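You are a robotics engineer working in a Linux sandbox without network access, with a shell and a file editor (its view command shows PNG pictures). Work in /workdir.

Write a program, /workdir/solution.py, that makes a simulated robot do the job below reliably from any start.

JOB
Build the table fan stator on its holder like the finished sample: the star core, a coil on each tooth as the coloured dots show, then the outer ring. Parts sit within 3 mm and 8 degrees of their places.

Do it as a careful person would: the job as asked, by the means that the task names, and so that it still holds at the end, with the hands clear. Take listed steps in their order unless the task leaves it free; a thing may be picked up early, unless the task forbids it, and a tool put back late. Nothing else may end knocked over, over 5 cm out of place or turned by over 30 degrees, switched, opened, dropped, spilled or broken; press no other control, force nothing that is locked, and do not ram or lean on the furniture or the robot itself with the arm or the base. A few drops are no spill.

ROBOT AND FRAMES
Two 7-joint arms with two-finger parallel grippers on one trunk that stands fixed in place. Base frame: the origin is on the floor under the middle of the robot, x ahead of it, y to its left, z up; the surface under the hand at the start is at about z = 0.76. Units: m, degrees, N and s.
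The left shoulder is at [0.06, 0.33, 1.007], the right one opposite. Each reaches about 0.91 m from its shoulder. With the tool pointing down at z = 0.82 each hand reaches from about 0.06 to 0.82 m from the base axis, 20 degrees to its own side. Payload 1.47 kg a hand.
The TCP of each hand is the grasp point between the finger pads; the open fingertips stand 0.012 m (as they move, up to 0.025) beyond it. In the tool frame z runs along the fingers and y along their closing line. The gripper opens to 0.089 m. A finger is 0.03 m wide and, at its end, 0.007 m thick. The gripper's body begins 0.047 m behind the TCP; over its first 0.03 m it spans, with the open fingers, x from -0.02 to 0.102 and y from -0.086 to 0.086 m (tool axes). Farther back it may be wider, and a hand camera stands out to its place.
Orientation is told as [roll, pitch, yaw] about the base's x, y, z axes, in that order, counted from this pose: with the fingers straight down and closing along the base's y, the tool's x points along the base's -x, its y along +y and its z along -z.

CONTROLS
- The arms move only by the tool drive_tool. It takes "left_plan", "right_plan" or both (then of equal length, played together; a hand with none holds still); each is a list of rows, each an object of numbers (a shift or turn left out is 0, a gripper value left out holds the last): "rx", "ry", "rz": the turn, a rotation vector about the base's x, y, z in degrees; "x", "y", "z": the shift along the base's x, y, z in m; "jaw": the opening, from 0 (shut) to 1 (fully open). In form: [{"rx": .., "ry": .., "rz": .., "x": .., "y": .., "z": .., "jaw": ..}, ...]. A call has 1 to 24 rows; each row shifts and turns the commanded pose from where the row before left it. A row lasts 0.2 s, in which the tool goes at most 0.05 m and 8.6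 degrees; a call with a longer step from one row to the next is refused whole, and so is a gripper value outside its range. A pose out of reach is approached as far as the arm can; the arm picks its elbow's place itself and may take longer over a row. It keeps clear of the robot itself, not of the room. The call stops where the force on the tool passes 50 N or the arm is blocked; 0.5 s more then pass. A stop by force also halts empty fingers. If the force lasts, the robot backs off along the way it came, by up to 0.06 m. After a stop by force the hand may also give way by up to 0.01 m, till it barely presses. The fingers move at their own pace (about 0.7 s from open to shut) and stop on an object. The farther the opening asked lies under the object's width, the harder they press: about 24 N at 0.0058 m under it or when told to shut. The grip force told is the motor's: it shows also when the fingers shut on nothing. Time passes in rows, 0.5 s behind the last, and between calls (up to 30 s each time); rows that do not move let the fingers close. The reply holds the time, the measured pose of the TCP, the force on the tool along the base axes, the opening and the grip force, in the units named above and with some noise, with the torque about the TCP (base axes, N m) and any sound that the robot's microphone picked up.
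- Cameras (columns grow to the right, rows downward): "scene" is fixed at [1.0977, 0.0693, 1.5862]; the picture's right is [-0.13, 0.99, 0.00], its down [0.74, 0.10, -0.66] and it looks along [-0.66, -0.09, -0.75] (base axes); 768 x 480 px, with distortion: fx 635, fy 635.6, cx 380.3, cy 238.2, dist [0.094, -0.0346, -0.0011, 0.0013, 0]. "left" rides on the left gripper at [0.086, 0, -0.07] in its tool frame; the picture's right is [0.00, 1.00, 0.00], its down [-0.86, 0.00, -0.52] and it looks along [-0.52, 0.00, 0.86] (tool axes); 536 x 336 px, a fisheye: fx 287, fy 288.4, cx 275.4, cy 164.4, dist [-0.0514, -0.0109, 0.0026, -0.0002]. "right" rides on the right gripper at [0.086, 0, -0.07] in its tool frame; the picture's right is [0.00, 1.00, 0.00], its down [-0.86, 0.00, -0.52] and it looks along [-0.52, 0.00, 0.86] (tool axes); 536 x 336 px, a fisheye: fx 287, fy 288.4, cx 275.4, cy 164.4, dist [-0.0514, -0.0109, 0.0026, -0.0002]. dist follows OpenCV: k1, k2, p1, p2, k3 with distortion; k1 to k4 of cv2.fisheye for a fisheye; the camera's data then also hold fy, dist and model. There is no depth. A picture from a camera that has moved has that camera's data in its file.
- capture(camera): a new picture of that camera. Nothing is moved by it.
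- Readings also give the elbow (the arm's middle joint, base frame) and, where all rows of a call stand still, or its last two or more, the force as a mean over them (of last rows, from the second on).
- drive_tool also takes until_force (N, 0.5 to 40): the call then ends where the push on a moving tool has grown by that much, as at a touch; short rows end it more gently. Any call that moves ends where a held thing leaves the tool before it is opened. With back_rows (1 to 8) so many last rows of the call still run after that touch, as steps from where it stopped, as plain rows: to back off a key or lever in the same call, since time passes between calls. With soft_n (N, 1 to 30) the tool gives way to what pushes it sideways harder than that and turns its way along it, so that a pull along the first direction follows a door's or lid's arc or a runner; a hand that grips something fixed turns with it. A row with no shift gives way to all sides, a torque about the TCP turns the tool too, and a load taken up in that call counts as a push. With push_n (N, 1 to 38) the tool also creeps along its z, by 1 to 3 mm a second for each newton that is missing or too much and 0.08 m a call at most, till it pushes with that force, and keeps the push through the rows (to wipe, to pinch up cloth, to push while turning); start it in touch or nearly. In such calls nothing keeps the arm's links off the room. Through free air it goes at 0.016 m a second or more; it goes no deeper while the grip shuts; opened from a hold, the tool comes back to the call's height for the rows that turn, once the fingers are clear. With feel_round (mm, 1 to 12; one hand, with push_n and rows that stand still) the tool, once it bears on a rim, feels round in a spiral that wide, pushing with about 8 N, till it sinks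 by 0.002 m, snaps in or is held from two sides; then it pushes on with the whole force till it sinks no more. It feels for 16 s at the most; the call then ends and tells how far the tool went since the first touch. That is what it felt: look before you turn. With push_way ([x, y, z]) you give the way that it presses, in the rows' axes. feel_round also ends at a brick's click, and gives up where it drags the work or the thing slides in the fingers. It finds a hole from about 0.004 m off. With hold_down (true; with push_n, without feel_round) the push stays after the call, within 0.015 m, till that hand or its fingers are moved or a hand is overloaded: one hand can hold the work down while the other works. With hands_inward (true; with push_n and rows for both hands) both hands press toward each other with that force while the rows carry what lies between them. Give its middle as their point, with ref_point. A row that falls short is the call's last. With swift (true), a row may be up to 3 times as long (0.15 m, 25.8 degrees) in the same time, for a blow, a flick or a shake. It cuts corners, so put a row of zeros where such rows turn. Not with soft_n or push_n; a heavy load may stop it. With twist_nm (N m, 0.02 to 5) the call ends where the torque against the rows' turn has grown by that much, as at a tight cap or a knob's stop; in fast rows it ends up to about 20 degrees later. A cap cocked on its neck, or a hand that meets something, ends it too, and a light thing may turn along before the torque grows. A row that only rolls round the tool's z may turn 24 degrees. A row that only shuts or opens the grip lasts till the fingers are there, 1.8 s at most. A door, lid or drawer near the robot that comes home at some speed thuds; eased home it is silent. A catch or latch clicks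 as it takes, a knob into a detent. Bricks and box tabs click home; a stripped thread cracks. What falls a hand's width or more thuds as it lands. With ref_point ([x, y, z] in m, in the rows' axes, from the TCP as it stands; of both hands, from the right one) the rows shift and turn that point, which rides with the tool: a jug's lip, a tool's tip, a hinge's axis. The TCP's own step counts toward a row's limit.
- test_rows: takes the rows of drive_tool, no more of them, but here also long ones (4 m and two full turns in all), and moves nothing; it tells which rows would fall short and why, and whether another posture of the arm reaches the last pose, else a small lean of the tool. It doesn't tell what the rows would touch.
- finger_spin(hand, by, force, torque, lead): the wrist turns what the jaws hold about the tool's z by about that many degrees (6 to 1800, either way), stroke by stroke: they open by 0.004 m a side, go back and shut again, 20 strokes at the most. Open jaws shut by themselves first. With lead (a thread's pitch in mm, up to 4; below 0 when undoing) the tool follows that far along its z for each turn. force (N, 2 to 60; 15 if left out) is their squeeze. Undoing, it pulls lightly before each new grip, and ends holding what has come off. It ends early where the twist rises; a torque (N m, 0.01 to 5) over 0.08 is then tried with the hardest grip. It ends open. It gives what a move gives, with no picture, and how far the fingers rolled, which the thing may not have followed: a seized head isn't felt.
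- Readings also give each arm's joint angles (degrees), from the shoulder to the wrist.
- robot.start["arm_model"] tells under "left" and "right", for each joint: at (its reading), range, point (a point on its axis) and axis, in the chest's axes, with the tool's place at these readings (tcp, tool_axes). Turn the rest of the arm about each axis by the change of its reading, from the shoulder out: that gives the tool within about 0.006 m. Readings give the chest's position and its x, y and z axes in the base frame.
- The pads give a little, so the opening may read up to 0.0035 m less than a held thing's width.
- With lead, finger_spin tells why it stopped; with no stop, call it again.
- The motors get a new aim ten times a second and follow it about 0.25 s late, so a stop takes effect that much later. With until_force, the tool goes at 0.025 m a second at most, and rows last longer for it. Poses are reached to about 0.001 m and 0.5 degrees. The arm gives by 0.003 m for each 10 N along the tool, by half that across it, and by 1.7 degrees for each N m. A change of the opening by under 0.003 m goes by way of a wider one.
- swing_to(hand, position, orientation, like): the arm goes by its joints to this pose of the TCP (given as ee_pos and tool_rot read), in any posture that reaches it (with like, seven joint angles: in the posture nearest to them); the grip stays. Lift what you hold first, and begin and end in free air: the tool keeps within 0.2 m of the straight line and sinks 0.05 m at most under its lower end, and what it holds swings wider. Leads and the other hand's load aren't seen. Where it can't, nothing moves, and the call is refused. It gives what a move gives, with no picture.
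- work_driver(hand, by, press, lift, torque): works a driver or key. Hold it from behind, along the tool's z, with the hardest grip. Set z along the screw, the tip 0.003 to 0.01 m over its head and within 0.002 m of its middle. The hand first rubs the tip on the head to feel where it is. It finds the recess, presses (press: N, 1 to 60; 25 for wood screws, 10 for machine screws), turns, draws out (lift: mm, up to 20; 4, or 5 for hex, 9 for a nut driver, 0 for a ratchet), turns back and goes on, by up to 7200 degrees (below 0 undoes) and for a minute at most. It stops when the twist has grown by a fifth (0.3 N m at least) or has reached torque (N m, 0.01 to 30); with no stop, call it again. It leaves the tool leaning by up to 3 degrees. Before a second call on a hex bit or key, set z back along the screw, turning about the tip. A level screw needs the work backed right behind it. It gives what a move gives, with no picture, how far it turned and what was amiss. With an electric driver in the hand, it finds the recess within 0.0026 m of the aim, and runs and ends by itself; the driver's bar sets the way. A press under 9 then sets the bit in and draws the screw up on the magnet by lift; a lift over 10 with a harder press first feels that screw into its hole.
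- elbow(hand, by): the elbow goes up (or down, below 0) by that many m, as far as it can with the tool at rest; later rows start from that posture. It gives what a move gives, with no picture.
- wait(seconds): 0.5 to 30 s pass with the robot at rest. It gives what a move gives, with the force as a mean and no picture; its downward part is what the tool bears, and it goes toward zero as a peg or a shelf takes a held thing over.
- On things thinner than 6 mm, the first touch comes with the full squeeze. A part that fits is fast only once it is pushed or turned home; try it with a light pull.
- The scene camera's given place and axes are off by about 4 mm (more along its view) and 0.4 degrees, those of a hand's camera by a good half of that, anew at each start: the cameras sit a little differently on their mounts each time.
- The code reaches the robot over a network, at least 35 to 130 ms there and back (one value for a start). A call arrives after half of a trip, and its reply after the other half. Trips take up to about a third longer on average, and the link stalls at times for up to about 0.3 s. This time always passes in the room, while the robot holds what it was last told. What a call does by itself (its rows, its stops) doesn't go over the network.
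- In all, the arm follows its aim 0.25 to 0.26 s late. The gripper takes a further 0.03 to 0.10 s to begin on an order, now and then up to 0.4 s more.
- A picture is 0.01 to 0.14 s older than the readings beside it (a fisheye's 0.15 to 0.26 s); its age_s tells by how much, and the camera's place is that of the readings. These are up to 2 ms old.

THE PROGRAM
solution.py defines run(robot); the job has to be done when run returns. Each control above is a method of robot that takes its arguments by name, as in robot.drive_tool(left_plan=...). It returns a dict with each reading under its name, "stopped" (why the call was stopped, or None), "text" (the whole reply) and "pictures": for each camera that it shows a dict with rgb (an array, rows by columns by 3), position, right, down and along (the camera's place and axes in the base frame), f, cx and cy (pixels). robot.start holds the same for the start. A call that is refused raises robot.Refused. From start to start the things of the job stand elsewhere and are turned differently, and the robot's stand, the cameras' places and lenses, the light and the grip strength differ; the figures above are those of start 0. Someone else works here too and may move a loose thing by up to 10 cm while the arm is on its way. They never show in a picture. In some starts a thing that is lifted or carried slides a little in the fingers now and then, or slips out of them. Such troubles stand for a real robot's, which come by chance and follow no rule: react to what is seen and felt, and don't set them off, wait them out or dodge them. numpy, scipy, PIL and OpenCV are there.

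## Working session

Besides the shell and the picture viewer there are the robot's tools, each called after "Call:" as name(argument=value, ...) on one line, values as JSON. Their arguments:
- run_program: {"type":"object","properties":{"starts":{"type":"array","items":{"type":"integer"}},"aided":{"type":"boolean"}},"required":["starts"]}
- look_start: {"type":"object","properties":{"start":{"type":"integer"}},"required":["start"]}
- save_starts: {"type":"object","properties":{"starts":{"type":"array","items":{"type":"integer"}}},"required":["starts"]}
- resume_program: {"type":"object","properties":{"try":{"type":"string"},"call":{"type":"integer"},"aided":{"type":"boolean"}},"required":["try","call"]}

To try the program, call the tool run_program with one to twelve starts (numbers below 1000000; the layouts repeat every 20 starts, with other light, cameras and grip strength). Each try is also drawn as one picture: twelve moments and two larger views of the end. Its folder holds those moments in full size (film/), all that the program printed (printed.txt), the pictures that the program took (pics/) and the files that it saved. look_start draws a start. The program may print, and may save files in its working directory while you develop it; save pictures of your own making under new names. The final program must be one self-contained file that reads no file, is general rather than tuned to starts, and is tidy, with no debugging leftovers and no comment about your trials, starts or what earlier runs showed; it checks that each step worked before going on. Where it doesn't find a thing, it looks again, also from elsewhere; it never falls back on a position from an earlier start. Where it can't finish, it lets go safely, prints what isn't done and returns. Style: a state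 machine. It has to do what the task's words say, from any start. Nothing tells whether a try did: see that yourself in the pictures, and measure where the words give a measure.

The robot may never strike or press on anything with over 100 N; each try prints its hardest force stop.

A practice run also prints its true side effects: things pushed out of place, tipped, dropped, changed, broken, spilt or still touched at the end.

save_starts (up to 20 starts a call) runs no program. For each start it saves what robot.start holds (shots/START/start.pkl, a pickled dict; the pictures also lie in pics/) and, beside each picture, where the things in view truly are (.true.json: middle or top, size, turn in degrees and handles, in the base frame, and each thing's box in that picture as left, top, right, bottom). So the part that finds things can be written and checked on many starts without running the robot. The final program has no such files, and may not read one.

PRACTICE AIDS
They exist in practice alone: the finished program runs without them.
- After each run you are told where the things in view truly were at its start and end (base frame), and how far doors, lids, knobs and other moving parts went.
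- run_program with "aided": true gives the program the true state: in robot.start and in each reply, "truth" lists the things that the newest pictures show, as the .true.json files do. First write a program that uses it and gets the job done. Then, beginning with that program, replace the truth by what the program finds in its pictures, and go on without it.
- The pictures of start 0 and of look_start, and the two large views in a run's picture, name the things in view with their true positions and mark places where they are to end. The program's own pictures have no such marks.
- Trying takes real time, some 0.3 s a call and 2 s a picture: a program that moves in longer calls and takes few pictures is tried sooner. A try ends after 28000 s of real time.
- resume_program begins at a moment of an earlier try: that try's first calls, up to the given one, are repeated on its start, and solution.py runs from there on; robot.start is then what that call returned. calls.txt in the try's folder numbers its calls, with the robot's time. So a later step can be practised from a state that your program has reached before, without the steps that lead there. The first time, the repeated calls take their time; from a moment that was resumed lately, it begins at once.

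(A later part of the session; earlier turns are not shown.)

```bash
cd /workdir && ls && wc -l src/*.py && cat build.sh && cat src/a_base.py
```

```text
build.sh
cam.py
dev_aid.py
dev_drop.py
dev_log.py
ds.sh
dv.py
ed.py
lg.py
lib0.py
lib1.py
m1.py
m2.py
m3.py
mont.py
pics
runs
shots
solution.py
src
src_013
src_old
start0
sub.py
t1.py
t10.py
t11.py
t12.py
t13.py
t14.py
t15.py
t16.py
t17.py
t18.py
t2.py
t3.py
t4.py
t5.py
t6.py
t7.py
t8.py
t9.py
v
  179 src/a_base.py
  262 src/b_view.py
  246 src/c_find.py
  198 src/d_bench.py
  210 src/e_arm.py
  178 src/f_plan.py
  392 src/g_job.py
 1665 total
#!/bin/bash
# build.sh [final|log|<extra dev file>]
cd /workdir; cat src/[a-g]_*.py > solution.py
case $1 in final) ;; log) cat dev_log.py >> solution.py;; *) cat dev_log.py $1 >> solution.py;; esac
python3 -c "import solution" && wc -l solution.py
"""Builds the table fan stator on its holder: the star core, a coil on each tooth, the outer ring.

Lengths are in m, angles in degrees. A hand's frame has its origin at the TCP; with the fingers
straight down its z points up, its y along the closing line and its x away from the hand's camera.
"""
import copy
import itertools
from dataclasses import dataclass, replace
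from enum import Enum, auto
from functools import cached_property

import cv2
import numpy as np
from scipy.optimize import least_squares, linear_sum_assignment
from scipy.spatial.transform import Rotation

# ------------------------------------------------------------------ the parts

TABLE = 0.760
PLATE = TABLE + 0.010               # top of the holder's plate
PLATE_RADIUS = 0.082
DOT_CIRCLE, DOT_RADIUS = 0.072, 0.006
POST_TOP, POST_RADIUS = TABLE + 0.028, 0.0215
SEAT = TABLE + 0.0262               # height of the middle of every seated part

STACK = 0.020                       # height of the core and of the ring
CORE_BORE, CORE_HUB, CORE_SHOULDER, CORE_TIP = 0.0228, 0.030, 0.0343, 0.052
SHOULDER_WIDTH, TOOTH_WIDTH = 0.018, 0.010
RING_BORE, RING_RADIUS = 0.053, 0.0607
COIL = np.array([0.016, 0.0226, 0.0326])    # along its bore, across, up
COIL_SEAT = CORE_SHOULDER + COIL[0] / 2     # from the holder's axis to a seated coil's middle
COLOURS = ("blue", "yellow")

SAMPLE_TOP, BOARD_TOP, BOARD_RADIUS = TABLE + 0.047, TABLE + 0.014, 0.085
CAN_TOP, CAN_RADIUS = TABLE + 0.100, 0.040

UP = np.array([0.0, 0.0, 1.0])


def turn(roll=0.0, pitch=0.0, yaw=0.0):
    return Rotation.from_euler("xyz", [roll, pitch, yaw], degrees=True).as_matrix()


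def heading(yaw):
    """The level unit vector (or vectors) at this yaw."""
    a = np.radians(yaw)
    return np.stack([np.cos(a), np.sin(a), np.zeros_like(a)], -1)


def bearing(vector):
    return float(np.degrees(np.arctan2(vector[1], vector[0])))


def wrap(angle, period=360.0):
    return (angle + period / 2) % period - period / 2


def level_distance(a, b):
    return np.linalg.norm((np.asarray(a) - b)[..., :2], axis=-1)


def at_height(point, z):
    return np.array([point[0], point[1], z])


def unit(vectors):
    return vectors / np.maximum(np.linalg.norm(vectors, axis=-1, keepdims=True), 1e-12)


def corners(low, high):
    return np.array(list(itertools.product(*zip(low, high))))


def circle(radius, z, count):
    """Points and tangents of a level circle."""
    angles = np.arange(count) * 360 / count
    return radius * heading(angles) + z * UP, heading(angles + 90)


def shortest_turn(a, b):
    """The turn that takes one unit vector to another."""
    axis = np.cross(a, b)
    return Rotation.from_rotvec(unit(axis) * np.arctan2(np.linalg.norm(axis), a @ b)).as_matrix()


@dataclass(frozen=True, eq=False)
class Pose:
    """Where a frame is: its origin, and its axes as the columns of a matrix."""
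    point: np.ndarray
    axes: np.ndarray

    @staticmethod
    def level(point, yaw=0.0):
        return Pose(np.array(point, float), turn(yaw=yaw))

    @property
    def yaw(self):
        return bearing(self.axes[:, 1]) - 90.0

    @property
    def tilt(self):
        return float(np.degrees(np.arccos(np.clip(self.axes[2, 2], -1, 1))))

    @property
    def inverse(self):
        return Pose(-self.point @ self.axes, self.axes.T)

    def __matmul__(self, other):
        return Pose(self.place(other.point), self.axes @ other.axes)

    def place(self, points):
        return np.asarray(points) @ self.axes.T + self.point

    def local(self, points):
        return (np.asarray(points) - self.point) @ self.axes

    def shifted(self, shift):
        return Pose(self.point + shift, self.axes)

    def at_height(self, z):
        return Pose(at_height(self.point, z), self.axes)

    def spun(self, roll=0.0, pitch=0.0, yaw=0.0):
        """Turned about its own axes."""
        return Pose(self.point, self.axes @ turn(roll, pitch, yaw))

    def nudged(self, step):
        """Shifted by step[:3] and turned about its origin by the rotation vector step[3:]."""
        return Pose(self.point + step[:3], Rotation.from_rotvec(step[3:]).as_matrix() @ self.axes)


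class Trust(Enum):
    GUESSED = auto()                # somewhere about there, lying anyhow
    SEEN = auto()                   # stands on the table
    EXAMINED = auto()               # measured from several sides


@dataclass(frozen=True, eq=False)
class Thing:
    """A part: "core", "ring" or a coil's colour. Its x runs along a tooth, a flat's normal or the bore."""
    kind: str
    pose: Pose
    trust: Trust = Trust.SEEN

    @property
    def is_coil(self):
        return self.kind in COLOURS

    @property
    def name(self):
        return f"{self.kind} coil" if self.is_coil else self.kind

    @property
    def half_size(self):
        radius = CORE_TIP if self.kind == "core" else RING_RADIUS
        return COIL / 2 if self.is_coil else np.array([radius, radius, STACK / 2])

    @property
    def foot(self):
        """The height of its lowest point."""
        x, y, z = np.abs(self.pose.axes[2]) * self.half_size
        return self.pose.point[2] - z - (x + y if self.is_coil else np.hypot(x, y))

    def standing_at(self, z):
        return self.pose.shifted((z - self.foot) * UP)

    def box(self, margin=0.0):
        return self.pose.place(corners(-self.half_size - margin, self.half_size + margin))

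    def likenesses(self):
        """The poses in which it looks just the same."""
        if self.is_coil:
            return [self.pose.spun(roll, 0, yaw) for roll in (0, 180) for yaw in (0, 180)]
        return [self.pose.spun(yaw=yaw) for yaw in range(0, 360, 45)]

    def likeness_to(self, pose):
        return max(self.likenesses(), key=lambda likeness: (likeness.axes * pose.axes).sum())
```

```bash
cd /workdir && cat src/d_bench.py src/e_arm.py
```

```text
# ------------------------------------------------------------------ what is known of the bench

CLOSE = 0.25                        # from this near, a view tells how a coil lies
HOME = 0.002                        # a seated part lies no farther than this from its place


def column(centre, radius, top):
    """Points on the side and the top of something round that stands on the table."""
    rings = [(radius, z) for z in np.arange(top, TABLE, -0.008)] + [(r, top) for r in np.arange(0.001, radius, 0.01)]
    return np.concatenate([circle(r, z, int(r / 0.0008) + 1)[0] for r, z in rings]) + at_height(centre, 0)


def skin(thing):
    """Points on a part's surface."""
    if thing.is_coil:
        points = np.array(list(itertools.product(*(np.linspace(-s / 2, s / 2, 5) for s in COIL))))
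    else:
        points = np.concatenate([OUTLINES[thing.kind][0] + z * UP for z in (-STACK / 2, 0, STACK / 2)])
    return thing.pose.place(points)


class Bench:
    """Where the holder, the sample, the can and the parts are, and how far the stator has got."""

    def __init__(self):
        self.holder = self.sample = self.can = None
        self.colours = [None] * 8   # of the dots, counted round from the holder's x
        self.loose = []
        self.core = self.ring = None
        self.filled = set()

    # -- the stator

    def seat(self, tooth, radius=COIL_SEAT):
        """Where a coil belongs on this tooth."""
        yaw = self.core.yaw + 45.0 * tooth
        return Pose.level(self.core.point + radius * heading(yaw), yaw)

    def open_teeth(self, colour):
        return [tooth for tooth in range(8) if tooth not in self.filled and self.colours[tooth] == colour]

    def seated(self):
        coils = [Thing(self.colours[tooth], self.seat(tooth)) for tooth in self.filled]
        return coils + ([Thing("core", self.core)] if self.core else [])

    def due(self):
        """The kinds of part that go on next."""
        if not self.core:
            return ("core",)
        return tuple(filter(self.open_teeth, COLOURS)) or ("ring",)

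    def place_of(self, kind):
        """Where the core or the ring belongs."""
        return Thing(kind, (self.core or self.holder).at_height(SEAT))

    def offset(self, thing):
        """The core's or the ring's pose against its place."""
        place = self.place_of(thing.kind).pose
        return place.inverse @ thing.likeness_to(place)

    def is_home(self, thing):
        offset = self.offset(thing)
        return (np.abs(offset.point).max() < HOME and offset.tilt < 2
                and abs(wrap(offset.yaw)) < (2.5 if thing.kind == "core" else 6))

    def is_half_on(self, thing):
        """Whether a part has started to go on and then stuck."""
        if thing.is_coil:
            return self.tooth_in(thing) is not None
        offset = self.offset(thing)
        mouth = POST_TOP if thing.kind == "core" else SEAT + STACK / 2
        return (level_distance(offset.point, 0) < 0.005 and offset.point[2] > 0.001
                and thing.foot < mouth - 0.002 and abs(wrap(offset.yaw)) < 6)

    def tooth_in(self, coil):
        """The open tooth whose tip is inside this coil, or None."""
        for tooth in self.open_teeth(coil.kind):
            offset = self.seat(tooth).inverse @ coil.likeness_to(self.seat(tooth))
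            along, across, up = np.abs(offset.point)
            if along < CORE_TIP - CORE_SHOULDER - 0.002 and max(across, up) < 0.004 and offset.axes[0, 0] > 0.94:
                return tooth
        return None

    def coil_on(self, views, tooth):
        """The coil as the views show it on this tooth; only a guess where they do not show it there."""
        due = Thing(self.colours[tooth], self.seat(tooth), Trust.GUESSED)
        coil, _, share = fit_coil(views, due, SLIDE_AND_SPIN, rays=3000, hidden_below=SEAT + 0.009)
        there = share > 0.25 and level_distance(coil.pose.point, due.pose.point) < 0.004
        return replace(coil, trust=Trust.EXAMINED) if there else due

    def take_in(self, thing):
        """Counts a part as seated if it was measured to be home, else as loose."""
        measured = thing.trust is Trust.EXAMINED and thing.kind in self.due()
        tooth = self.tooth_in(thing) if measured and thing.is_coil else None
        if tooth is not None and self.seat(tooth).local(thing.pose.point)[0] < HOME:
            self.filled.add(tooth)
        elif measured and not thing.is_coil and self.is_home(thing):
            setattr(self, thing.kind, self.place_of(thing.kind).pose.spun(yaw=wrap(self.offset(thing).yaw)))
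        else:
            self.loose.append(thing)

    # -- the loose parts

    def of_kind(self, kind):
        return [thing for thing in self.loose if thing.kind == kind]

    def missing(self):
        """The kinds of thing that have not all been found."""
        wanted = {"core": not self.core, "ring": not self.ring, **{c: len(self.open_teeth(c)) for c in COLOURS}}
        return ([kind for kind, count in wanted.items() if len(self.of_kind(kind)) < count]
                + [name for name in ("sample", "can") if getattr(self, name) is None])

    def forget(self, thing):
        self.loose = [other for other in self.loose if other is not thing]

    def bare(self, view, coils):
        """The view without these coils and without all blue and yellow that is no loose coil."""
        shapes = [dot + circle(DOT_RADIUS + 0.0015, 0, 12)[0] for dot in dot_centres(self.holder)]
        shapes += [coil.box(0.0012) for coil in [*coils, *self.seated()] if coil.is_coil]
        if self.sample is not None:
            shapes.append(column(self.sample, RING_RADIUS + 0.002, SAMPLE_TOP))
        if self.can is not None:
            shapes.append(column(self.can, CAN_RADIUS + 0.035, CAN_TOP + 0.02))
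        return view.without(shapes)

    def note_fixtures(self, view, centre, half_size):
        if self.can is None:
            self.can = find_can(view, centre, half_size)
        if self.sample is None:
            self.sample = find_sample(view.without([column(self.holder.point, PLATE_RADIUS, SAMPLE_TOP)]),
                                      centre, half_size)

    def note(self, view, centre, half_size, expected=None):
        """Takes in the loose parts that the view shows in that area."""
        examined = [thing for thing in self.loose if thing.trust is Trust.EXAMINED]
        view = self.bare(view, examined)
        close = np.linalg.norm(view.camera.point - at_height(centre, TABLE)) < CLOSE
        for coil, share in find_coils(view, centre, half_size, RESTS if close else RESTS[:1]):
            sure = not close or (share > 0.3 and coil.pose.tilt < 1)
            if view.shows(skin(coil)).mean() > 0.6:
                self.add(view, coil, sure, PLATE_RADIUS + 0.008)
        for kind in ("ring",) if self.core else ("core", "ring"):
            if all(thing.kind != kind for thing in examined):
                hints = [thing for thing in [expected, *self.loose] if thing and thing.kind == kind]
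                thing, share = find_outline(view, kind, centre, half_size, hints)
                if share > 0.45:
                    self.add(view, thing, share > 0.53, PLATE_RADIUS + thing.half_size[0] - 0.005)

    def add(self, view, thing, sure, off_plate):
        twins = [other for other in self.of_kind(thing.kind)
                 if not thing.is_coil or view.apart(other.pose.point, thing.pose.point) < 0.014]
        if sure and level_distance(thing.pose.point, self.holder.point) > off_plate:
            self.loose = [other for other in self.loose if other not in twins] + [thing]
        elif not twins:
            self.loose.append(replace(thing, trust=Trust.GUESSED))

    def find_again(self, view, thing):
        """The thing as a close view shows it, if it is still about where it was."""
        examined = thing.trust is Trust.EXAMINED
        if thing.is_coil:
            if examined and CoilSight(view, thing.kind, thing.pose.point, 0.024, 1500).share(thing.pose) > 0.05:
                return thing
        elif examined and fit_outline([view], thing, SLIDE_AND_SPIN, reaches=(1.5,))[1] > 0.35:
            return thing
        self.forget(thing)
        self.note(view, thing.pose.point, 0.12, expected=thing)
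        return next((other for other in self.of_kind(thing.kind) if other.trust is Trust.SEEN
                     and level_distance(other.pose.point, thing.pose.point) < 0.012), None)

    def examine(self, views, guess):
        """The thing that was guessed, measured in views from several sides; or None."""
        if guess.is_coil:
            known = [thing for thing in self.loose if thing.trust is not Trust.GUESSED]
            thing, share = examine_coil([self.bare(view, known) for view in views], guess.kind, guess.pose.point)
        else:
            thing, share = examine_outline(views, guess.kind, guess.pose.point)
        return replace(thing, trust=Trust.EXAMINED) if share > (0.2 if guess.is_coil else 0.4) else None

    # -- what is in the way

    def solids(self, but=None):
        """Points on everything that the hand must not hit."""
        points = [column(self.holder.point, PLATE_RADIUS, PLATE), column(self.holder.point, POST_RADIUS, POST_TOP)]
        if self.sample is not None:
            points += [column(self.sample, RING_RADIUS, SAMPLE_TOP), column(self.sample, BOARD_RADIUS, BOARD_TOP)]
        if self.can is not None:
            points.append(column(self.can, CAN_RADIUS, CAN_TOP))
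        return np.concatenate(points + [skin(thing) for thing in self.loose + self.seated() if thing is not but])

    def clutter(self):
        """Points on what the hand had better keep away from: the can's handle and spout, the back of the bench."""
        points = [Grid(self.holder.point + (0.25, 0, 0), (0.02, 0.5), 0.02, z).points.reshape(-1, 3)
                  for z in TABLE + np.arange(0.02, 0.11, 0.02)]
        if self.can is not None:
            points += [column(self.can, 0.08, CAN_TOP + 0.03)[::4], column(self.can, 0.03, CAN_TOP + 0.09)[::4]]
        return np.concatenate(points)


# ------------------------------------------------------------------ the arms

REACH = 0.642                       # from the shoulder to the wrist's bend
WRIST, WRIST_CRANK = 0.247, 0.075   # from the TCP back to the wrist, and from there across to its bend
TWIST_RANGE = 163.0                 # of the last joint, to either side of its middle
TRAVEL_HEIGHT = TABLE + 0.145       # the gripper's body passes over all that stands on the bench
BODY_BOXES = np.array([[[-0.025, -0.070, 0.047], [0.025, 0.070, 0.080]],
                       [[-0.045, -0.070, 0.080], [0.045, 0.070, 0.260]],
                       [[-0.115, -0.030, 0.055], [-0.020, 0.030, 0.120]]])


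class Trouble(Exception):
    """A step did not work; the job goes on with a fresh look."""


class Arm:
    """Moves one hand to poses in the base frame, and takes its pictures."""

    def __init__(self, robot, name):
        self.robot, self.name, self.readings = robot, name, robot.start
        self.side = 1 if name == "left" else -1
        chest = Pose(np.array(robot.start["chest position"]), np.array(robot.start["chest axes"]).T)
        self.shoulder = chest.place(robot.start["arm_model"][name]["point"][0])
        self.mount = self.pose.inverse @ camera_pose(robot.start["pictures"][name])
        self.aim = self.pose
        self.holding = None         # the width of what the fingers hold
        self.calibrated = self.parked = False

    def reading(self, what):
        return self.readings[f"{self.name}_{what}"]

    @property
    def pose(self):
        return Pose(np.array(self.reading("ee_pos"), float), turn(*self.reading("tool_rot")))

    # -- what it can reach

    def to_wrist(self, pose):
        return pose.place(WRIST * UP) - self.shoulder

    def stretch(self, pose):
        wrist = self.to_wrist(pose)
        return np.hypot(level_distance(wrist, 0) - WRIST_CRANK, wrist[2])

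    def twist(self, pose):
        """How far the last joint is wound from its stop, about."""
        return (self.side * (pose.yaw - bearing(self.to_wrist(pose)))) % 360

    def twisted(self, point, twist):
        """The fingers-down pose at this point with the last joint wound so far."""
        return Pose.level(point, bearing(point - self.shoulder) + self.side * twist)

    def reaches(self, pose):
        return 0.2 < self.stretch(pose) < REACH - 0.003 and abs(self.twist(pose) - 180) < TWIST_RANGE - 0.7 * pose.tilt

    def nearest(self, pose):
        """The nearest pose at this height that is within reach."""
        wrist = self.to_wrist(pose)
        excess = level_distance(wrist, 0) - WRIST_CRANK - np.sqrt(REACH ** 2 - wrist[2] ** 2)
        pose = pose.shifted(-max(excess, 0.0) * heading(bearing(wrist)))
        twist = self.twist(pose) - 180
        return Pose(pose.point, turn(yaw=self.side * (np.clip(twist, -TWIST_RANGE, TWIST_RANGE) - twist)) @ pose.axes)

    # -- moving

    def between(self, start, end, least):
        """At least so many even steps from one pose to another; the last joint never passes its stop."""
        yaws = [bearing(self.to_wrist(pose)) + self.side * self.twist(pose) for pose in (start, end)]
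        if abs(wrap(yaws[1] - yaws[0])) < 10:
            yaws[1] = yaws[0] + wrap(yaws[1] - yaws[0])
        leans = [Rotation.from_matrix(turn(yaw=-yaw) @ pose.axes).as_rotvec(degrees=True)
                 for yaw, pose in zip(yaws, (start, end))]
        swing = np.hypot(yaws[1] - yaws[0], np.linalg.norm(leans[1] - leans[0]))
        count = int(np.ceil(max(least, swing / 8.0, 1))) + 1
        axes = (Rotation.from_euler("z", np.linspace(*yaws, count)[:, None], degrees=True)
                * Rotation.from_rotvec(np.linspace(*leans, count), degrees=True))
        return [Pose(*parts) for parts in zip(np.linspace(start.point, end.point, count), axes.as_matrix())]

    def rows(self, start, end, step):
        poses = self.between(start, end, np.linalg.norm(end.point - start.point) / step)
        steps = ((*(b.point - a.point), *Rotation.from_matrix(b.axes @ a.axes.T).as_rotvec(degrees=True))
                 for a, b in zip(poses, poses[1:]))
        return [dict(zip(("x", "y", "z", "rx", "ry", "rz"), map(float, step))) for step in steps]

    def drive(self, rows, **options):
        """Plays the rows; tells whether they all ran."""
        for first in range(0, len(rows), 24):
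            self.readings = self.robot.drive_tool(**{f"{self.name}_plan": rows[first:first + 24]}, **options)
            if self.readings["stopped"]:
                self.aim = self.pose
                break
        self.parked = False
        self.mind_grip()
        return not self.readings["stopped"]

    def mind_grip(self):
        if self.holding and self.reading("width") < self.holding / 2:
            self.holding = None
            raise Trouble("the part slipped out of the fingers")

    def send(self, poses, step, opening=None, **options):
        rows = [row for a, b in zip([self.aim, *poses], poses) for row in self.rows(a, b, step)]
        if opening is not None:
            rows[0]["jaw"] = float(opening / FULL_OPENING)
        self.aim = poses[-1]
        return self.drive(rows, **options)

    def learn(self, share=0.3):
        """Lets the remembered aim follow the measured pose, so that no error adds up."""
        error = Rotation.from_matrix(self.pose.axes @ self.aim.axes.T).as_rotvec()
        self.aim = self.aim.nudged(share * np.concatenate([self.pose.point - self.aim.point, error]))

    def go(self, *poses, opening=None, step=0.04):
        """A move through free air."""
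        if not self.send(poses, step, opening):
            raise Trouble(f"the {self.name} arm was stopped: {self.readings['stopped']}")
        error = poses[-1].inverse @ self.pose
        if np.linalg.norm(error.point) > 0.008 or abs(wrap(error.yaw)) > 4 or error.tilt > 4:
            self.aim = self.pose
            raise Trouble(f"the {self.name} arm fell short")
        self.learn()

    def feel(self, pose, force, step=0.004):
        """A slow move that ends at a touch; tells whether it came through untouched."""
        through = self.send([pose], step, until_force=force)
        if through:
            self.learn()
        return through

    def settle(self, pose, watch=(1, 1, 1), tolerance=0.0004):
        """Small corrections until the hand is at the pose, along those of its axes that are watched."""
        for attempt in range(8):
            error = (pose.point - self.pose.point) @ pose.axes * watch
            if np.abs(error).max() < tolerance * (1 + attempt / 6):
                return
            self.send([Pose(self.aim.point + 0.7 * pose.axes @ error, pose.axes)], 0.004)

    def rise(self, z):
        """Straight up, and drawn in only where the reach ends."""
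        low = self.aim.point[2]
        if low < z - 0.002:
            heights = np.linspace(low, z, int((z - low) / 0.025) + 2)[1:]
            self.go(*(self.nearest(self.aim.at_height(height)) for height in heights))

    def travel(self, pose, opening=None):
        """Takes the empty hand to the pose, over everything on the bench."""
        self.rise(min(TRAVEL_HEIGHT, pose.point[2]))
        if abs(self.reading("joint angles")[2]) > 45:
            self.readings = self.robot.elbow(hand=self.name, by=0.15)
            self.aim = self.pose
        way = [self.aim.at_height(max(self.aim.point[2], TRAVEL_HEIGHT)),
               self.nearest(pose.at_height(max(pose.point[2], TRAVEL_HEIGHT)))]
        near = level_distance(pose.point, self.aim.point) < 0.04 and abs(self.twist(pose) - self.twist(self.aim)) < 20
        self.go(*([] if near else way), pose, opening=opening)

    @property
    def rest(self):
        return self.twisted(np.array([0.40, self.side * 0.55, 1.04]), 90)

    def is_wound(self):
        """Whether the arm has left the elbow-up posture that all moves count on."""
        joints = self.reading("joint angles")
        return abs(joints[4]) > 90 or joints[5] < 0 or abs(joints[6] - (self.twist(self.pose) - 180)) > 60

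    def unwind(self):
        """Swings to the rest pose in the elbow-up posture."""
        rest = self.rest
        self.rise(rest.point[2])
        like = [-self.side * bearing(self.to_wrist(rest)), 0, 0, 110, 0, 70, -90]
        self.readings = self.robot.swing_to(hand=self.name, position=rest.point.tolist(),
                                            orientation=[0, 0, wrap(rest.yaw)], like=like)
        self.aim, self.parked = self.pose, True

    def park(self):
        if not self.parked:
            self.rise(self.rest.point[2])
            self.go(self.rest)
            self.parked = True

    # -- fingers and camera

    def open(self, opening):
        self.holding = None
        self.drive([{"jaw": float(opening / FULL_OPENING)}])

    def close_on(self, width):
        """Shuts the fingers; tells whether they hold something of this width."""
        self.drive([{"jaw": 0.0}])
        held = abs(self.reading("width") - width) < 0.0035
        self.holding = width if held else None
        return held

    def look(self):
        self.readings = self.robot.wait(seconds=0.5)
        self.mind_grip()
        picture = self.robot.capture(camera=self.name)["pictures"][self.name]
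        return View(picture, self.pose @ self.mount, self.pose, self.reading("width"))

    def look_from(self, pose, opening=FULL_OPENING):
        self.travel(self.nearest(pose), opening)
        return self.look()

    def look_round(self, point, offsets):
        """Views of the point from four sides, each from the next of these offsets in the hand's frame."""
        hands = [self.twisted(point, twist) for twist in (45, 135, 225, 315)]
        if self.twist(self.aim) > 180:
            hands.reverse()
        return [self.look_from(hand.shifted(hand.axes @ offset)) for hand, offset in zip(hands, itertools.cycle(offsets))]
```

```bash
cd /workdir && cat src/f_plan.py
```

```text
# ------------------------------------------------------------------ choosing how to move a part

HOVER = TABLE + 0.054               # where a part's underside waits over the stator
COIL_ENTRY = 0.0635                 # a coil is set on the plate this far out, then slid inward
PITCH_LIMITS = (-22.0, 58.0)        # of a hand that is down at the table; below 0 its camera dips
BLOCKED = 100.0


@dataclass(frozen=True, eq=False)
class Grasp:
    held: Pose                      # the part in the hand's frame
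    width: float                    # of what lies between the fingers
    opening: float                  # of the fingers on their way down
    cost: float = 0.0


GRASPS = {
    "core": [Grasp(Pose.level((0, side * 0.0345, z)), 0.0345, 0.048, cost)
             for side in (1, -1) for z, cost in ((-0.022, 0.0), (-0.028, 4.0))],
    "ring": [Grasp(Pose.level((0, side * 0.0565, -0.021)), 0.008, 0.026) for side in (1, -1)],
    **dict.fromkeys(COLOURS, [Grasp(Pose.level((x, 0, -0.0287), yaw), COIL[1], 0.033, cost)
                              for x, yaw, cost in ((-0.011, 0, 0.0), (0.011, 180, 1.0))]),
}


@dataclass(frozen=True, eq=False)
class Move:
    cost: float
    arm: Arm
    thing: Thing
    start: Pose                     # that one of its likenesses which the grasp refers to
    grasp: Grasp
    goal: Pose                      # where the carry ends
    tooth: int                      # for a coil; None where it is only to be stood on the table

    @property
    def pick(self):
        return self.start @ self.grasp.held.inverse


def cheapest(moves):
    return min((move for move in moves if move and move.cost < BLOCKED), key=lambda move: move.cost, default=None)


def gap(frame, boxes, points):
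    """The least distance from boxes in this frame to the points or to the table."""
    middles, halves = frame.place(boxes.mean(1)), (boxes[:, 1] - boxes[:, 0]) / 2
    above_table = (middles[:, 2] - halves @ np.abs(frame.axes[2])).min() - TABLE
    points = frame.local(points)
    points = points[((points > boxes.min((0, 1)) - 0.03) & (points < boxes.max((0, 1)) + 0.03)).all(1)][:, None]
    outside = np.maximum(np.maximum(boxes[:, 0] - points, points - boxes[:, 1]), 0)
    return np.linalg.norm(outside, axis=-1).min(initial=above_table)


def skirting(start, end, centre):
    """The corners after the start of a level way that goes round a stator and not over it."""
    way = at_height(end - start, 0)
    nearest = start + way * np.clip((centre - start) @ way / max(way @ way, 1e-9), 0, 1)
    if level_distance(nearest, centre) > 0.06 or min(level_distance([start, end], centre)) < 0.06:
        return [end]
    corner = at_height(centre, start[2]) + 0.09 * heading(bearing(nearest - centre))
    return skirting(start, corner, centre) + skirting(corner, end, centre)


class Planner:
    """Weighs the ways of moving one part, with the bench as it is known now."""

    def __init__(self, bench, arms, thing):
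        self.bench, self.arms, self.thing = bench, arms, thing
        self.solids, self.clutter = bench.solids(but=thing), bench.clutter()

    def cost(self, arm, hand, opening):
        """What speaks against putting the hand there; BLOCKED where it would hit or not reach."""
        if not arm.reaches(hand):
            return BLOCKED
        fingers, body = gap(hand, finger_boxes(opening), self.solids), gap(hand, BODY_BOXES, self.solids)
        strain = (ramp(arm.stretch(hand), 0.57, REACH) + ramp(abs(arm.twist(hand) - 180), 140, TWIST_RANGE)
                  + 6 * ramp(-hand.axes[:, 2] @ unit(arm.to_wrist(hand)), 0.3, 0.8))
        return (strain + 3 * ramp(fingers, 0.008, 0.001) + 4 * ramp(body, 0.03, 0.006)
                + 8 * ramp(gap(hand, BODY_BOXES, self.clutter), 0.03, 0.0) + BLOCKED * (fingers < 0.001 or body < 0.006))

    def moves(self, starts, grasp, goals, tooth=None):
        """Every way of taking the part with this grasp from one of the starts to one of the goals."""
        def open_to(arm, poses, opening):
            hands = [pose @ grasp.held.inverse for pose in poses]
            costs = [self.cost(arm, hand, opening) for hand in hands]
            return [entry for entry in zip(costs, poses, hands) if entry[0] < BLOCKED]

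        for arm in self.arms:
            picks = open_to(arm, starts, grasp.opening)
            places = open_to(arm, goals, grasp.width + 0.005) if picks else []
            for (a, start, pick), (b, goal, place) in itertools.product(picks, places):
                effort = (3 * level_distance(start.point, goal.point) + 0.3 * arm.parked
                          + abs(arm.twist(pick) - arm.twist(place)) / 360)
                yield Move(a + b + effort + grasp.cost, arm, self.thing, start, grasp, goal, tooth)

    def to_stator(self, tooth=None):
        """The best move that takes the part straight to its place, or None."""
        thing, bench = self.thing, self.bench
        place = Thing(thing.kind, bench.seat(tooth, COIL_ENTRY)) if thing.is_coil else bench.place_of(thing.kind)
        place = Thing(thing.kind, place.standing_at(HOVER))
        starts = [pose for pose in thing.likenesses() if pose.tilt < (12 if thing.is_coil else 35)]
        goals = [place.pose] if thing.is_coil else place.likenesses()
        return cheapest(move for grasp in GRASPS[thing.kind] for move in self.moves(starts, grasp, goals, tooth))

    def easiest(self, hands, opening):
        """The arm and that one of these poses which speak least against them."""
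        return min(itertools.product(self.arms, hands), key=lambda way: self.cost(*way, opening) + way[0].parked)

    def free_spots(self):
        """The nearest places on the table that are clear all round and that both hands reach."""
        spots = Grid(self.bench.holder.point, (0.1, 0.25), 0.025, TABLE).points.reshape(-1, 3)
        spots = [spot for spot in spots if level_distance(self.solids, spot).min() > 0.032
                 and level_distance(self.clutter, spot).min() > 0.05
                 and all(arm.stretch(Pose.level(spot)) < REACH - 0.02 for arm in self.arms)]
        return sorted(spots, key=lambda spot: level_distance(spot, self.thing.pose.point))[:16:2]

    def any_grasps(self):
        """Grasps across either short side of a coil that lies any way, each with the coil's pose in it."""
        coil = self.thing
        for axis, sign, pitch in itertools.product((0, 1), (1, -1), (PITCH_LIMITS[0], 0, 25, PITCH_LIMITS[1])):
            line = sign * coil.pose.axes[:, axis]
            if abs(line[2]) < 0.72:
                axes = turn(pitch=pitch, yaw=bearing(line) - 90)
                start = Pose(coil.pose.point, shortest_turn(line, axes[:, 1]) @ coil.pose.axes)
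                hand = Pose(start.point + FINGER_TIP * axes[:, 2], axes)
                tip = hand.place(corners(*finger_boxes(COIL[axis])[0]))[:, 2].min()
                for lift, room in itertools.product((0.0, 0.004), (0.012, 0.006)):
                    held = hand.shifted((max(0.0, coil.foot + 0.003 - tip) + lift) * UP).inverse @ start
                    opening = COIL[axis] + room + 0.02 * abs(line[2])
                    yield start, Grasp(held, COIL[axis], opening, 500 * lift + 200 * (0.012 - room) + 10 * abs(line[2]))

    def to_table(self):
        """The best move that stands a coil upright on a free spot, or None."""
        options = []
        for start, grasp in self.any_grasps():
            up = grasp.held.axes[:, 2]
            upright = wrap(np.degrees(np.arctan2(-up[0], up[2])) - 18, 180) + 18
            pitch = np.clip(upright, *PITCH_LIMITS)
            cost = min(self.cost(arm, start @ grasp.held.inverse, grasp.opening) for arm in self.arms) + grasp.cost
            if abs(upright - pitch) < 16 and cost < BLOCKED:
                options.append((cost + abs(pitch) / 60, start, grasp, pitch))
        spots, moves = self.free_spots(), []
        for _, start, grasp, pitch in sorted(options, key=lambda option: option[0])[:5]:
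            poses = [Pose(spot, turn(pitch=pitch, yaw=yaw) @ grasp.held.axes) for spot in spots for yaw in range(0, 360, 45)]
            moves += self.moves([start], grasp, [Thing(self.thing.kind, pose).standing_at(TABLE) for pose in poses])
        return cheapest(moves)

    def route(self, arm, held, end):
        """Hand poses that carry the part to the end pose, no higher than what lies below calls for."""
        start = arm.aim @ held
        way = [start.point, end.point]
        for centre in (self.bench.holder.point, self.bench.sample):
            if centre is not None:
                way = way[:1] + [corner for a, b in zip(way, way[1:]) for corner in skirting(a, b, centre)]
        lengths = np.concatenate([[0], np.cumsum(level_distance(way[1:], np.array(way[:-1])) + 1e-6)])
        hands = arm.between(arm.aim, end @ held.inverse, lengths[-1] / 0.02)
        points = np.array([np.interp(np.linspace(0, lengths[-1], len(hands)), lengths, axis) for axis in np.transpose(way)]).T
        hands = [Pose(point, hand.axes @ held.axes) @ held.inverse for point, hand in zip(points, hands)]
        hands[1:-1] = map(arm.nearest, hands[1:-1])
        heights = [self.clear_height(hand, held, arm.holding) for hand in hands]
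        heights[0], heights[-1] = max(heights[0], hands[0].point[2] + 0.012), max(heights[-1], hands[-1].point[2])
        heights = np.max([heights, heights[:1] + heights[:-1], heights[1:] + heights[-1:]], axis=0)
        heights = np.minimum(np.maximum.accumulate(heights), np.maximum.accumulate(heights[::-1])[::-1])
        return [arm.nearest(hand.at_height(z)) for hand, z in zip(hands, heights)]

    def clear_height(self, hand, held, width):
        """The lowest height at which the hand and its load pass this place."""
        load = np.array([[-self.thing.half_size, self.thing.half_size]])
        room = 0.008 if self.thing.is_coil else 0.012
        hand = hand.shifted((TABLE + 0.015 - Thing(self.thing.kind, hand @ held).foot) * UP)
        while hand.point[2] < TRAVEL_HEIGHT and (
                min(gap(hand @ held, load, self.solids), gap(hand, finger_boxes(width), self.solids)) < room
                or min(gap(hand, BODY_BOXES, points) for points in (self.solids, self.clutter)) < 0.012):
            hand = hand.shifted(0.006 * UP)
        return hand.point[2]
```

```bash
cd /workdir && cat src/g_job.py
```

```text
# ------------------------------------------------------------------ the job

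PATIENCE = 25                       # fresh starts in a row that seat no part
VANTAGES = (((-0.075, 0.20), 25), ((-0.02, 0.0), 90), ((0.0, 0.27), 180), ((-0.12, 0.12), 300))


class State(Enum):
    READY_ARMS = auto()
    FIND_HOLDER = auto()
    CALIBRATE = auto()
    CHOOSE = auto()
    SEARCH = auto()
    EXAMINE = auto()
    CHECK_COILS = auto()
    APPROACH = auto()
    GRASP = auto()
    CARRY = auto()
    STAND_COIL = auto()
    LAND_COIL = auto()
    PUSH_COIL = auto()
    NUDGE_COIL = auto()
    LOWER_ON = auto()
    PRESS_HOME = auto()
    RECOVER = auto()
    FINISH = auto()
    END = auto()


class Job:
    """The state machine: each state is the method of the same name, which returns the next state."""

    def __init__(self, robot):
        self.robot, self.bench = robot, Bench()
        self.arms = [Arm(robot, "right"), Arm(robot, "left")]
        self.holder_views = self.views_of_bench()
        self.move = None
        self.held = None            # the pose in the hand's frame of the part that is out of the bench's list
        self.subject = None         # the part to be examined, nudged or pressed
        self.coils_checked = False
        self.most_seated = self.idle = self.searches = 0

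    def run(self):
        state = State.READY_ARMS
        while state is not State.END:
            try:
                state = getattr(self, state.name.lower())()
            except (Trouble, self.robot.Refused) as trouble:
                print(f"{state.name.lower().replace('_', ' ')}: {trouble}")
                self.idle += 1
                state = State.RECOVER if self.idle < PATIENCE + 3 else State.END
        self.report()

    def use(self, arm):
        if arm is not self.arm:
            self.arm.park()
        self.arm = arm
        return arm

    def planner(self, thing):
        return Planner(self.bench, self.arms, thing)

    # -- finding things

    def ready_arms(self):
        for arm in sorted(self.arms, key=lambda arm: arm is not self.arm):
            arm.unwind()
        return State.CHOOSE

    def views_of_bench(self):
        """Ways of getting one more view in which the holder may be."""
        views = [lambda picture=picture: View(picture) for picture in self.robot.start["pictures"].values()]
        views.append(lambda: View(self.robot.capture(camera="scene")["pictures"]["scene"]))
        views += [lambda arm=arm, x=x: self.use(arm).look_from(arm.twisted(np.array([x, arm.side * 0.1, 1.05]), 30))
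                  for x in (0.42, 0.55) for arm in self.arms]
        return itertools.cycle(views)

    def find_holder(self):
        self.bench.holder = find_holder(next(self.holder_views)())
        return State.CHOOSE

    def calibrate(self):
        """Measures the holder, its dots' colours and one hand's camera together."""
        bench = self.bench
        arm = self.use(next(arm for arm in self.arms if not arm.calibrated))
        views = arm.look_round(bench.holder.point, [(0.02, -0.05, 0.135), (0.045, 0.01, 0.075),
                                                    (0.02, 0.05, 0.135), (0.045, -0.01, 0.075)])
        found = calibrate(views, bench.holder, arm.mount)
        if not found or not all(dot_colours(views, found[0])):
            bench.holder = None
            raise Trouble("the holder's dots were not made out")
        bench.holder, arm.mount = found
        bench.colours, arm.calibrated = dot_colours(views, bench.holder), True
        self.survey(arm, *VANTAGES[0])
        return State.CHOOSE

    def survey(self, arm, offset, twist):
        """Takes in this arm's side of the bench from high up."""
        middle = self.bench.holder.point
        view = arm.look_from(arm.twisted(middle + (offset[0], arm.side * offset[1], 0.27), twist))
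        area = middle + (-0.01, arm.side * 0.18, 0), (0.19, 0.28)
        self.bench.note_fixtures(view, *area)
        self.bench.note(view, *area)

    def search(self):
        arm = self.arms[self.searches % 2]
        self.searches += 1
        self.survey(self.use(arm), *VANTAGES[(self.searches - 1) // 2])
        return State.CHOOSE

    def look_round(self, point):
        arm = min(self.arms, key=lambda arm: level_distance(arm.shoulder, point) + 0.1 * arm.parked)
        return self.use(arm).look_round(at_height(point, TRAVEL_HEIGHT), [(0.01, 0.0, 0.0)])

    def examine(self):
        """Measures a part that may lie anyhow; this is also how the core and the ring count as seated."""
        bench = self.bench
        views = self.look_round(self.subject.pose.point)
        bench.forget(self.subject)
        thing = bench.examine(views, self.subject)
        if thing:
            bench.take_in(thing)
        if bench.ring:
            bench.filled = {tooth for tooth in range(8) if bench.coil_on(views, tooth).trust is Trust.EXAMINED}
        return State.CHOOSE

    def check_coils(self):
        """No coil may stand proud when the ring comes."""
        views = self.look_round(self.bench.holder.point)
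        for tooth in range(8):
            self.bench.filled.discard(tooth)
            self.bench.take_in(self.bench.coil_on(views, tooth))
        self.coils_checked = True
        return State.CHOOSE

    # -- choosing

    def choose(self):
        bench = self.bench
        self.idle += 1
        if len(bench.seated()) > self.most_seated:
            self.most_seated, self.idle, self.searches = len(bench.seated()), 0, 0
        if bench.ring or self.idle > PATIENCE:
            return State.FINISH
        if self.arm.is_wound():
            return State.READY_ARMS
        if bench.holder is None:
            return State.FIND_HOLDER
        if not all(arm.calibrated for arm in self.arms):
            return State.CALIBRATE
        self.subject = next((thing for thing in bench.loose if thing.trust is Trust.GUESSED), None)
        if self.subject:
            return State.EXAMINE
        if bench.missing() and self.searches < 2 * len(VANTAGES):
            return State.SEARCH
        due = [thing for thing in bench.loose if thing.kind in bench.due()]
        if not due:
            return State.FINISH
        self.subject = next(filter(bench.is_half_on, due), None)
        if self.subject:
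            return State.NUDGE_COIL if self.subject.is_coil else State.PRESS_HOME
        if due[0].is_coil:
            self.move = self.coil_move(due)
        elif bench.core and not self.coils_checked:
            return State.CHECK_COILS
        else:
            self.move = self.planner(due[0]).to_stator()
        self.subject = self.move.thing if self.move else due[self.idle % len(due)]
        well_known = self.move and (self.move.pick.tilt < 15 or self.subject.trust is Trust.EXAMINED)
        return State.APPROACH if well_known else State.EXAMINE

    def coil_move(self, coils):
        """Coils that have fallen over come first; the others are shared out among the teeth."""
        planners = [self.planner(coil) for coil in coils]
        righting = cheapest(planner.to_table() for planner in planners if planner.thing.pose.tilt > 12)
        if righting:
            return righting
        moves = {(i, tooth): planner.to_stator(tooth) for i, planner in enumerate(planners)
                 for tooth in self.bench.open_teeth(planner.thing.kind)}
        costs = np.full((len(coils), 8), 10 * BLOCKED)
        for pair, move in moves.items():
            costs[pair] = move.cost if move else BLOCKED
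        best = cheapest(map(moves.get, zip(*linear_sum_assignment(costs))))
        if best is None:
            return cheapest(planner.to_table() for planner in planners)
        planner = planners[coils.index(best.thing)]
        risk = planner.cost(best.arm, best.pick, best.grasp.opening)
        detour = planner.to_table() if risk > 4 else None
        return detour if detour and detour.cost + 2 < risk else best

    # -- fetching

    def approach(self):
        """Two looks on the way down, since the part may have been moved meanwhile."""
        arm = self.use(self.move.arm)
        for lift, ahead in ((0.070, 0.02), (0.030, 0.0)):
            move = self.move
            above = move.pick.shifted(lift * UP + ahead * heading(move.pick.yaw))
            thing = self.bench.find_again(arm.look_from(above, move.grasp.opening), move.thing)
            if thing is None:
                arm.rise(TRAVEL_HEIGHT)
                return State.CHOOSE
            if thing is not move.thing:
                self.move = replace(move, thing=thing, start=thing.likeness_to(move.start))
                if self.planner(thing).cost(arm, self.move.pick, move.grasp.opening) > min(move.cost + 1, BLOCKED - 1):
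                    return State.CHOOSE
        return State.GRASP

    def grasp(self):
        arm, move = self.arm, self.move
        arm.go(move.pick.at_height(arm.aim.point[2]))
        through = arm.feel(move.pick, force=5)
        if through:
            arm.settle(move.pick, tolerance=0.0006)
        self.bench.forget(move.thing)
        self.held = arm.pose.inverse @ move.start
        if not through or not arm.close_on(move.grasp.width):
            raise Trouble(f"the fingers did not get round the {move.thing.name}")
        self.held = Pose(np.where((True, False, True), self.held.point, move.grasp.held.point), move.grasp.held.axes)
        return State.CARRY

    def hand_for(self, pose):
        return pose @ self.held.inverse

    def carry(self):
        arm, move = self.arm, self.move
        lifted, *way = self.planner(move.thing).route(arm, self.held, move.goal)
        arm.go(lifted, step=0.015)
        arm.go(*way, step=0.03)
        if not move.thing.is_coil:
            return State.LOWER_ON
        return State.STAND_COIL if move.tooth is None else State.LAND_COIL

    def measure_grip(self):
        """Looks at the part over its place; tells whether it still sits in the fingers as it did."""
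        self.arm.go(self.hand_for(self.move.goal), step=0.015)
        view = self.arm.look()
        thing = Thing(self.move.thing.kind, view.hand @ self.held)
        if thing.is_coil:
            x, y, z = view.hand.axes.T
            freedom = np.array([[*x, 0, 0, 0], [*z, 0, 0, 0], [0, 0, 0, *y]])
            seen, _, share = fit_coil([view], thing, freedom, 0.003, 12.0, rays=3000)
            shift = view.apart(seen.pose.point, thing.pose.point)
        else:
            seen, share = fit_outline([view], thing, ANY_WAY, reaches=(14, 10, 7, 5, 3, 2, 1.5))
            shift = np.linalg.norm(seen.pose.point - thing.pose.point)
        swing = Rotation.from_matrix(seen.pose.axes @ thing.pose.axes.T).magnitude()
        if share < 0.3 or (shift < 0.0013 and swing < np.radians(2.5)):
            return True
        self.held = view.hand.inverse @ seen.pose
        return False

    def let_go(self):
        """Opens the fingers a little and draws them off the part, which is a loose one again."""
        arm = self.arm
        if self.held:
            pose = arm.pose @ self.held
            if not arm.holding:     # a part that slipped out lies some way back
                back = self.move.start.point - pose.point
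                pose = pose.shifted(unit(back) * min(np.linalg.norm(back), 0.05))
            self.bench.loose.append(Thing(self.move.thing.kind, pose, Trust.GUESSED))
            self.held = None
        if arm.reading("width") > 0.003 and arm.reading("gripper_force") > 2:
            arm.open(min(arm.reading("width") + (0.0045 if self.move.thing.is_coil else 0.011), FULL_OPENING))
        arm.rise(min(arm.aim.point[2] + 0.05, TRAVEL_HEIGHT))

    def set_down(self, floor):
        """Lowers the held part until it touches something or must have reached the floor."""
        height = Thing(self.move.thing.kind, self.arm.aim @ self.held).foot - floor
        self.arm.feel(self.arm.aim.shifted(-max(height - 0.008, 0.0) * UP), force=3)
        if not self.arm.readings["stopped"]:
            self.arm.feel(self.arm.aim.shifted(-min(height + 0.003, 0.011) * UP), force=3, step=0.0015)

    # -- putting parts down

    def stand_coil(self):
        """Stands a coil on a free spot, from where it is fetched anew."""
        self.set_down(TABLE)
        self.let_go()
        return State.CHOOSE

    def land_coil(self):
        arm, bench, tooth = self.arm, self.bench, self.move.tooth
        if not self.measure_grip():
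            arm.go(self.hand_for(bench.seat(tooth, COIL_ENTRY + 0.007).at_height(self.move.goal.point[2])))
            self.set_down(PLATE)
            self.let_go()
            return State.CHOOSE
        entry = self.hand_for(bench.seat(tooth, COIL_ENTRY))
        self.set_down(PLATE)
        if arm.pose.point[2] > entry.point[2] + 0.0025:
            raise Trouble("the coil touched down higher than the plate should be")
        arm.settle(entry.at_height(arm.pose.point[2] + 0.0005), watch=(0.3, 1, 1), tolerance=0.00035)
        return State.PUSH_COIL

    def push_coil(self):
        """Slides the coil onto its tooth; where it butts against the tip, it tries a little to either side."""
        arm, tooth = self.arm, self.move.tooth
        seat, entry = self.bench.seat(tooth), arm.aim
        outward, across, _ = seat.axes.T

        def proud():
            return seat.local((arm.pose @ self.held).point)[0]

        for side in (0.0, 0.0012, -0.0012, 0.0024, -0.0024):
            if side:
                arm.go(entry.shifted(side * across), step=0.003)
            arm.feel(arm.aim.shifted(-(proud() + 0.0003) * outward), force=8, step=0.002)
            if proud() < 0.010:
                break
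        self.let_go()
        self.coils_checked = False
        return self.check_tooth(tooth, self.bench.loose[-1])

    def nudge_coil(self):
        """Pushes home a coil that is already on its tooth, with a finger on either side of the tooth."""
        coil, tooth = self.subject, self.bench.tooth_in(self.subject)
        seat, opening = self.bench.seat(tooth), TOOTH_WIDTH + 0.004
        touch = (COIL[0] + FINGER_WIDTH) / 2
        point = seat.place((seat.local(coil.pose.point)[0] + touch + 0.005, 0, FINGER_TIP - 0.005))
        arm, hand = self.planner(coil).easiest([Pose.level(point, seat.yaw + yaw) for yaw in (0, 180)], opening)
        self.use(arm).travel(arm.nearest(hand.shifted(0.03 * UP)), opening)
        if arm.feel(hand, force=4):
            arm.settle(hand, watch=(0.3, 1, 0.3))
            way = seat.local(arm.pose.point)[0] - touch + 0.0004
            arm.feel(arm.aim.shifted(-way * seat.axes[:, 0]), force=6, step=0.0015)
            arm.go(arm.pose.shifted(0.003 * seat.axes[:, 0]))
        arm.rise(hand.point[2] + 0.045)
        return self.check_tooth(tooth, coil)

    def check_tooth(self, tooth, coil):
        """Looks whether the coil is home now; one that is not seen there has to be examined."""
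        self.bench.forget(coil)
        self.bench.take_in(self.bench.coil_on([self.arm.look()], tooth))
        return State.CHOOSE

    def lower_on(self):
        """Takes the core down its post, or the ring down round the coils, as far as the fingers can follow."""
        arm, move = self.arm, self.move
        for _ in range(3):
            if self.measure_grip():
                break
        mouth = POST_TOP if move.thing.kind == "core" else PLATE + COIL[2]
        above = self.hand_for(move.goal.at_height(mouth + STACK / 2 + 0.004))
        arm.go(above, step=0.01)
        arm.settle(above, watch=(1, 1, 0))
        tips = arm.aim.place(corners(*finger_boxes(arm.holding)[0]))[:, 2].min()
        arm.feel(arm.aim.shifted((mouth - tips) * UP), force=6, step=0.002)
        self.let_go()
        return State.CHOOSE

    def press_home(self):
        """Presses with the shut fingers on the high side of a core or a ring that has stuck."""
        thing = self.subject
        high = bearing(-thing.pose.axes[:, 2])
        spot = thing.pose.place(STACK / 2 * UP) + (0.034 if thing.kind == "core" else 0.0615) * heading(high)
        top = spot[2] + thing.half_size[0] * np.sin(np.radians(thing.pose.tilt))
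        hands = [Pose.level(at_height(spot, top + FINGER_TIP + 0.008), high + side) for side in (90, -90)]
        arm, hand = self.planner(thing).easiest(hands, 0.0)
        self.bench.forget(thing)
        self.bench.loose.append(replace(thing, trust=Trust.GUESSED))
        self.use(arm).travel(arm.nearest(hand), opening=0.0)
        arm.feel(arm.aim.at_height(SEAT + STACK / 2 + FINGER_TIP - 0.003), force=14, step=0.002)
        arm.rise(TRAVEL_HEIGHT)
        return State.CHOOSE

    # -- ending

    def recover(self):
        """Frees the hand, and has whatever it was at examined."""
        arm = self.arm
        arm.aim = arm.pose
        if arm.holding and not arm.readings["stopped"]:
            self.set_down(TABLE)
        self.let_go()
        arm.rise(TRAVEL_HEIGHT)
        self.coils_checked = False
        return State.CHOOSE

    def finish(self):
        self.arm.park()
        return State.END

    def report(self):
        bench = self.bench
        undone = ["the star core"] * (not bench.core) + [f"{8 - len(bench.filled)} of the coils"] * (len(bench.filled) < 8)
        undone += ["the outer ring"] * (not bench.ring)
        print("Not seated: " + ", ".join(undone) if undone else "The stator is built.")


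def run(robot):
    Job(robot).run()
```

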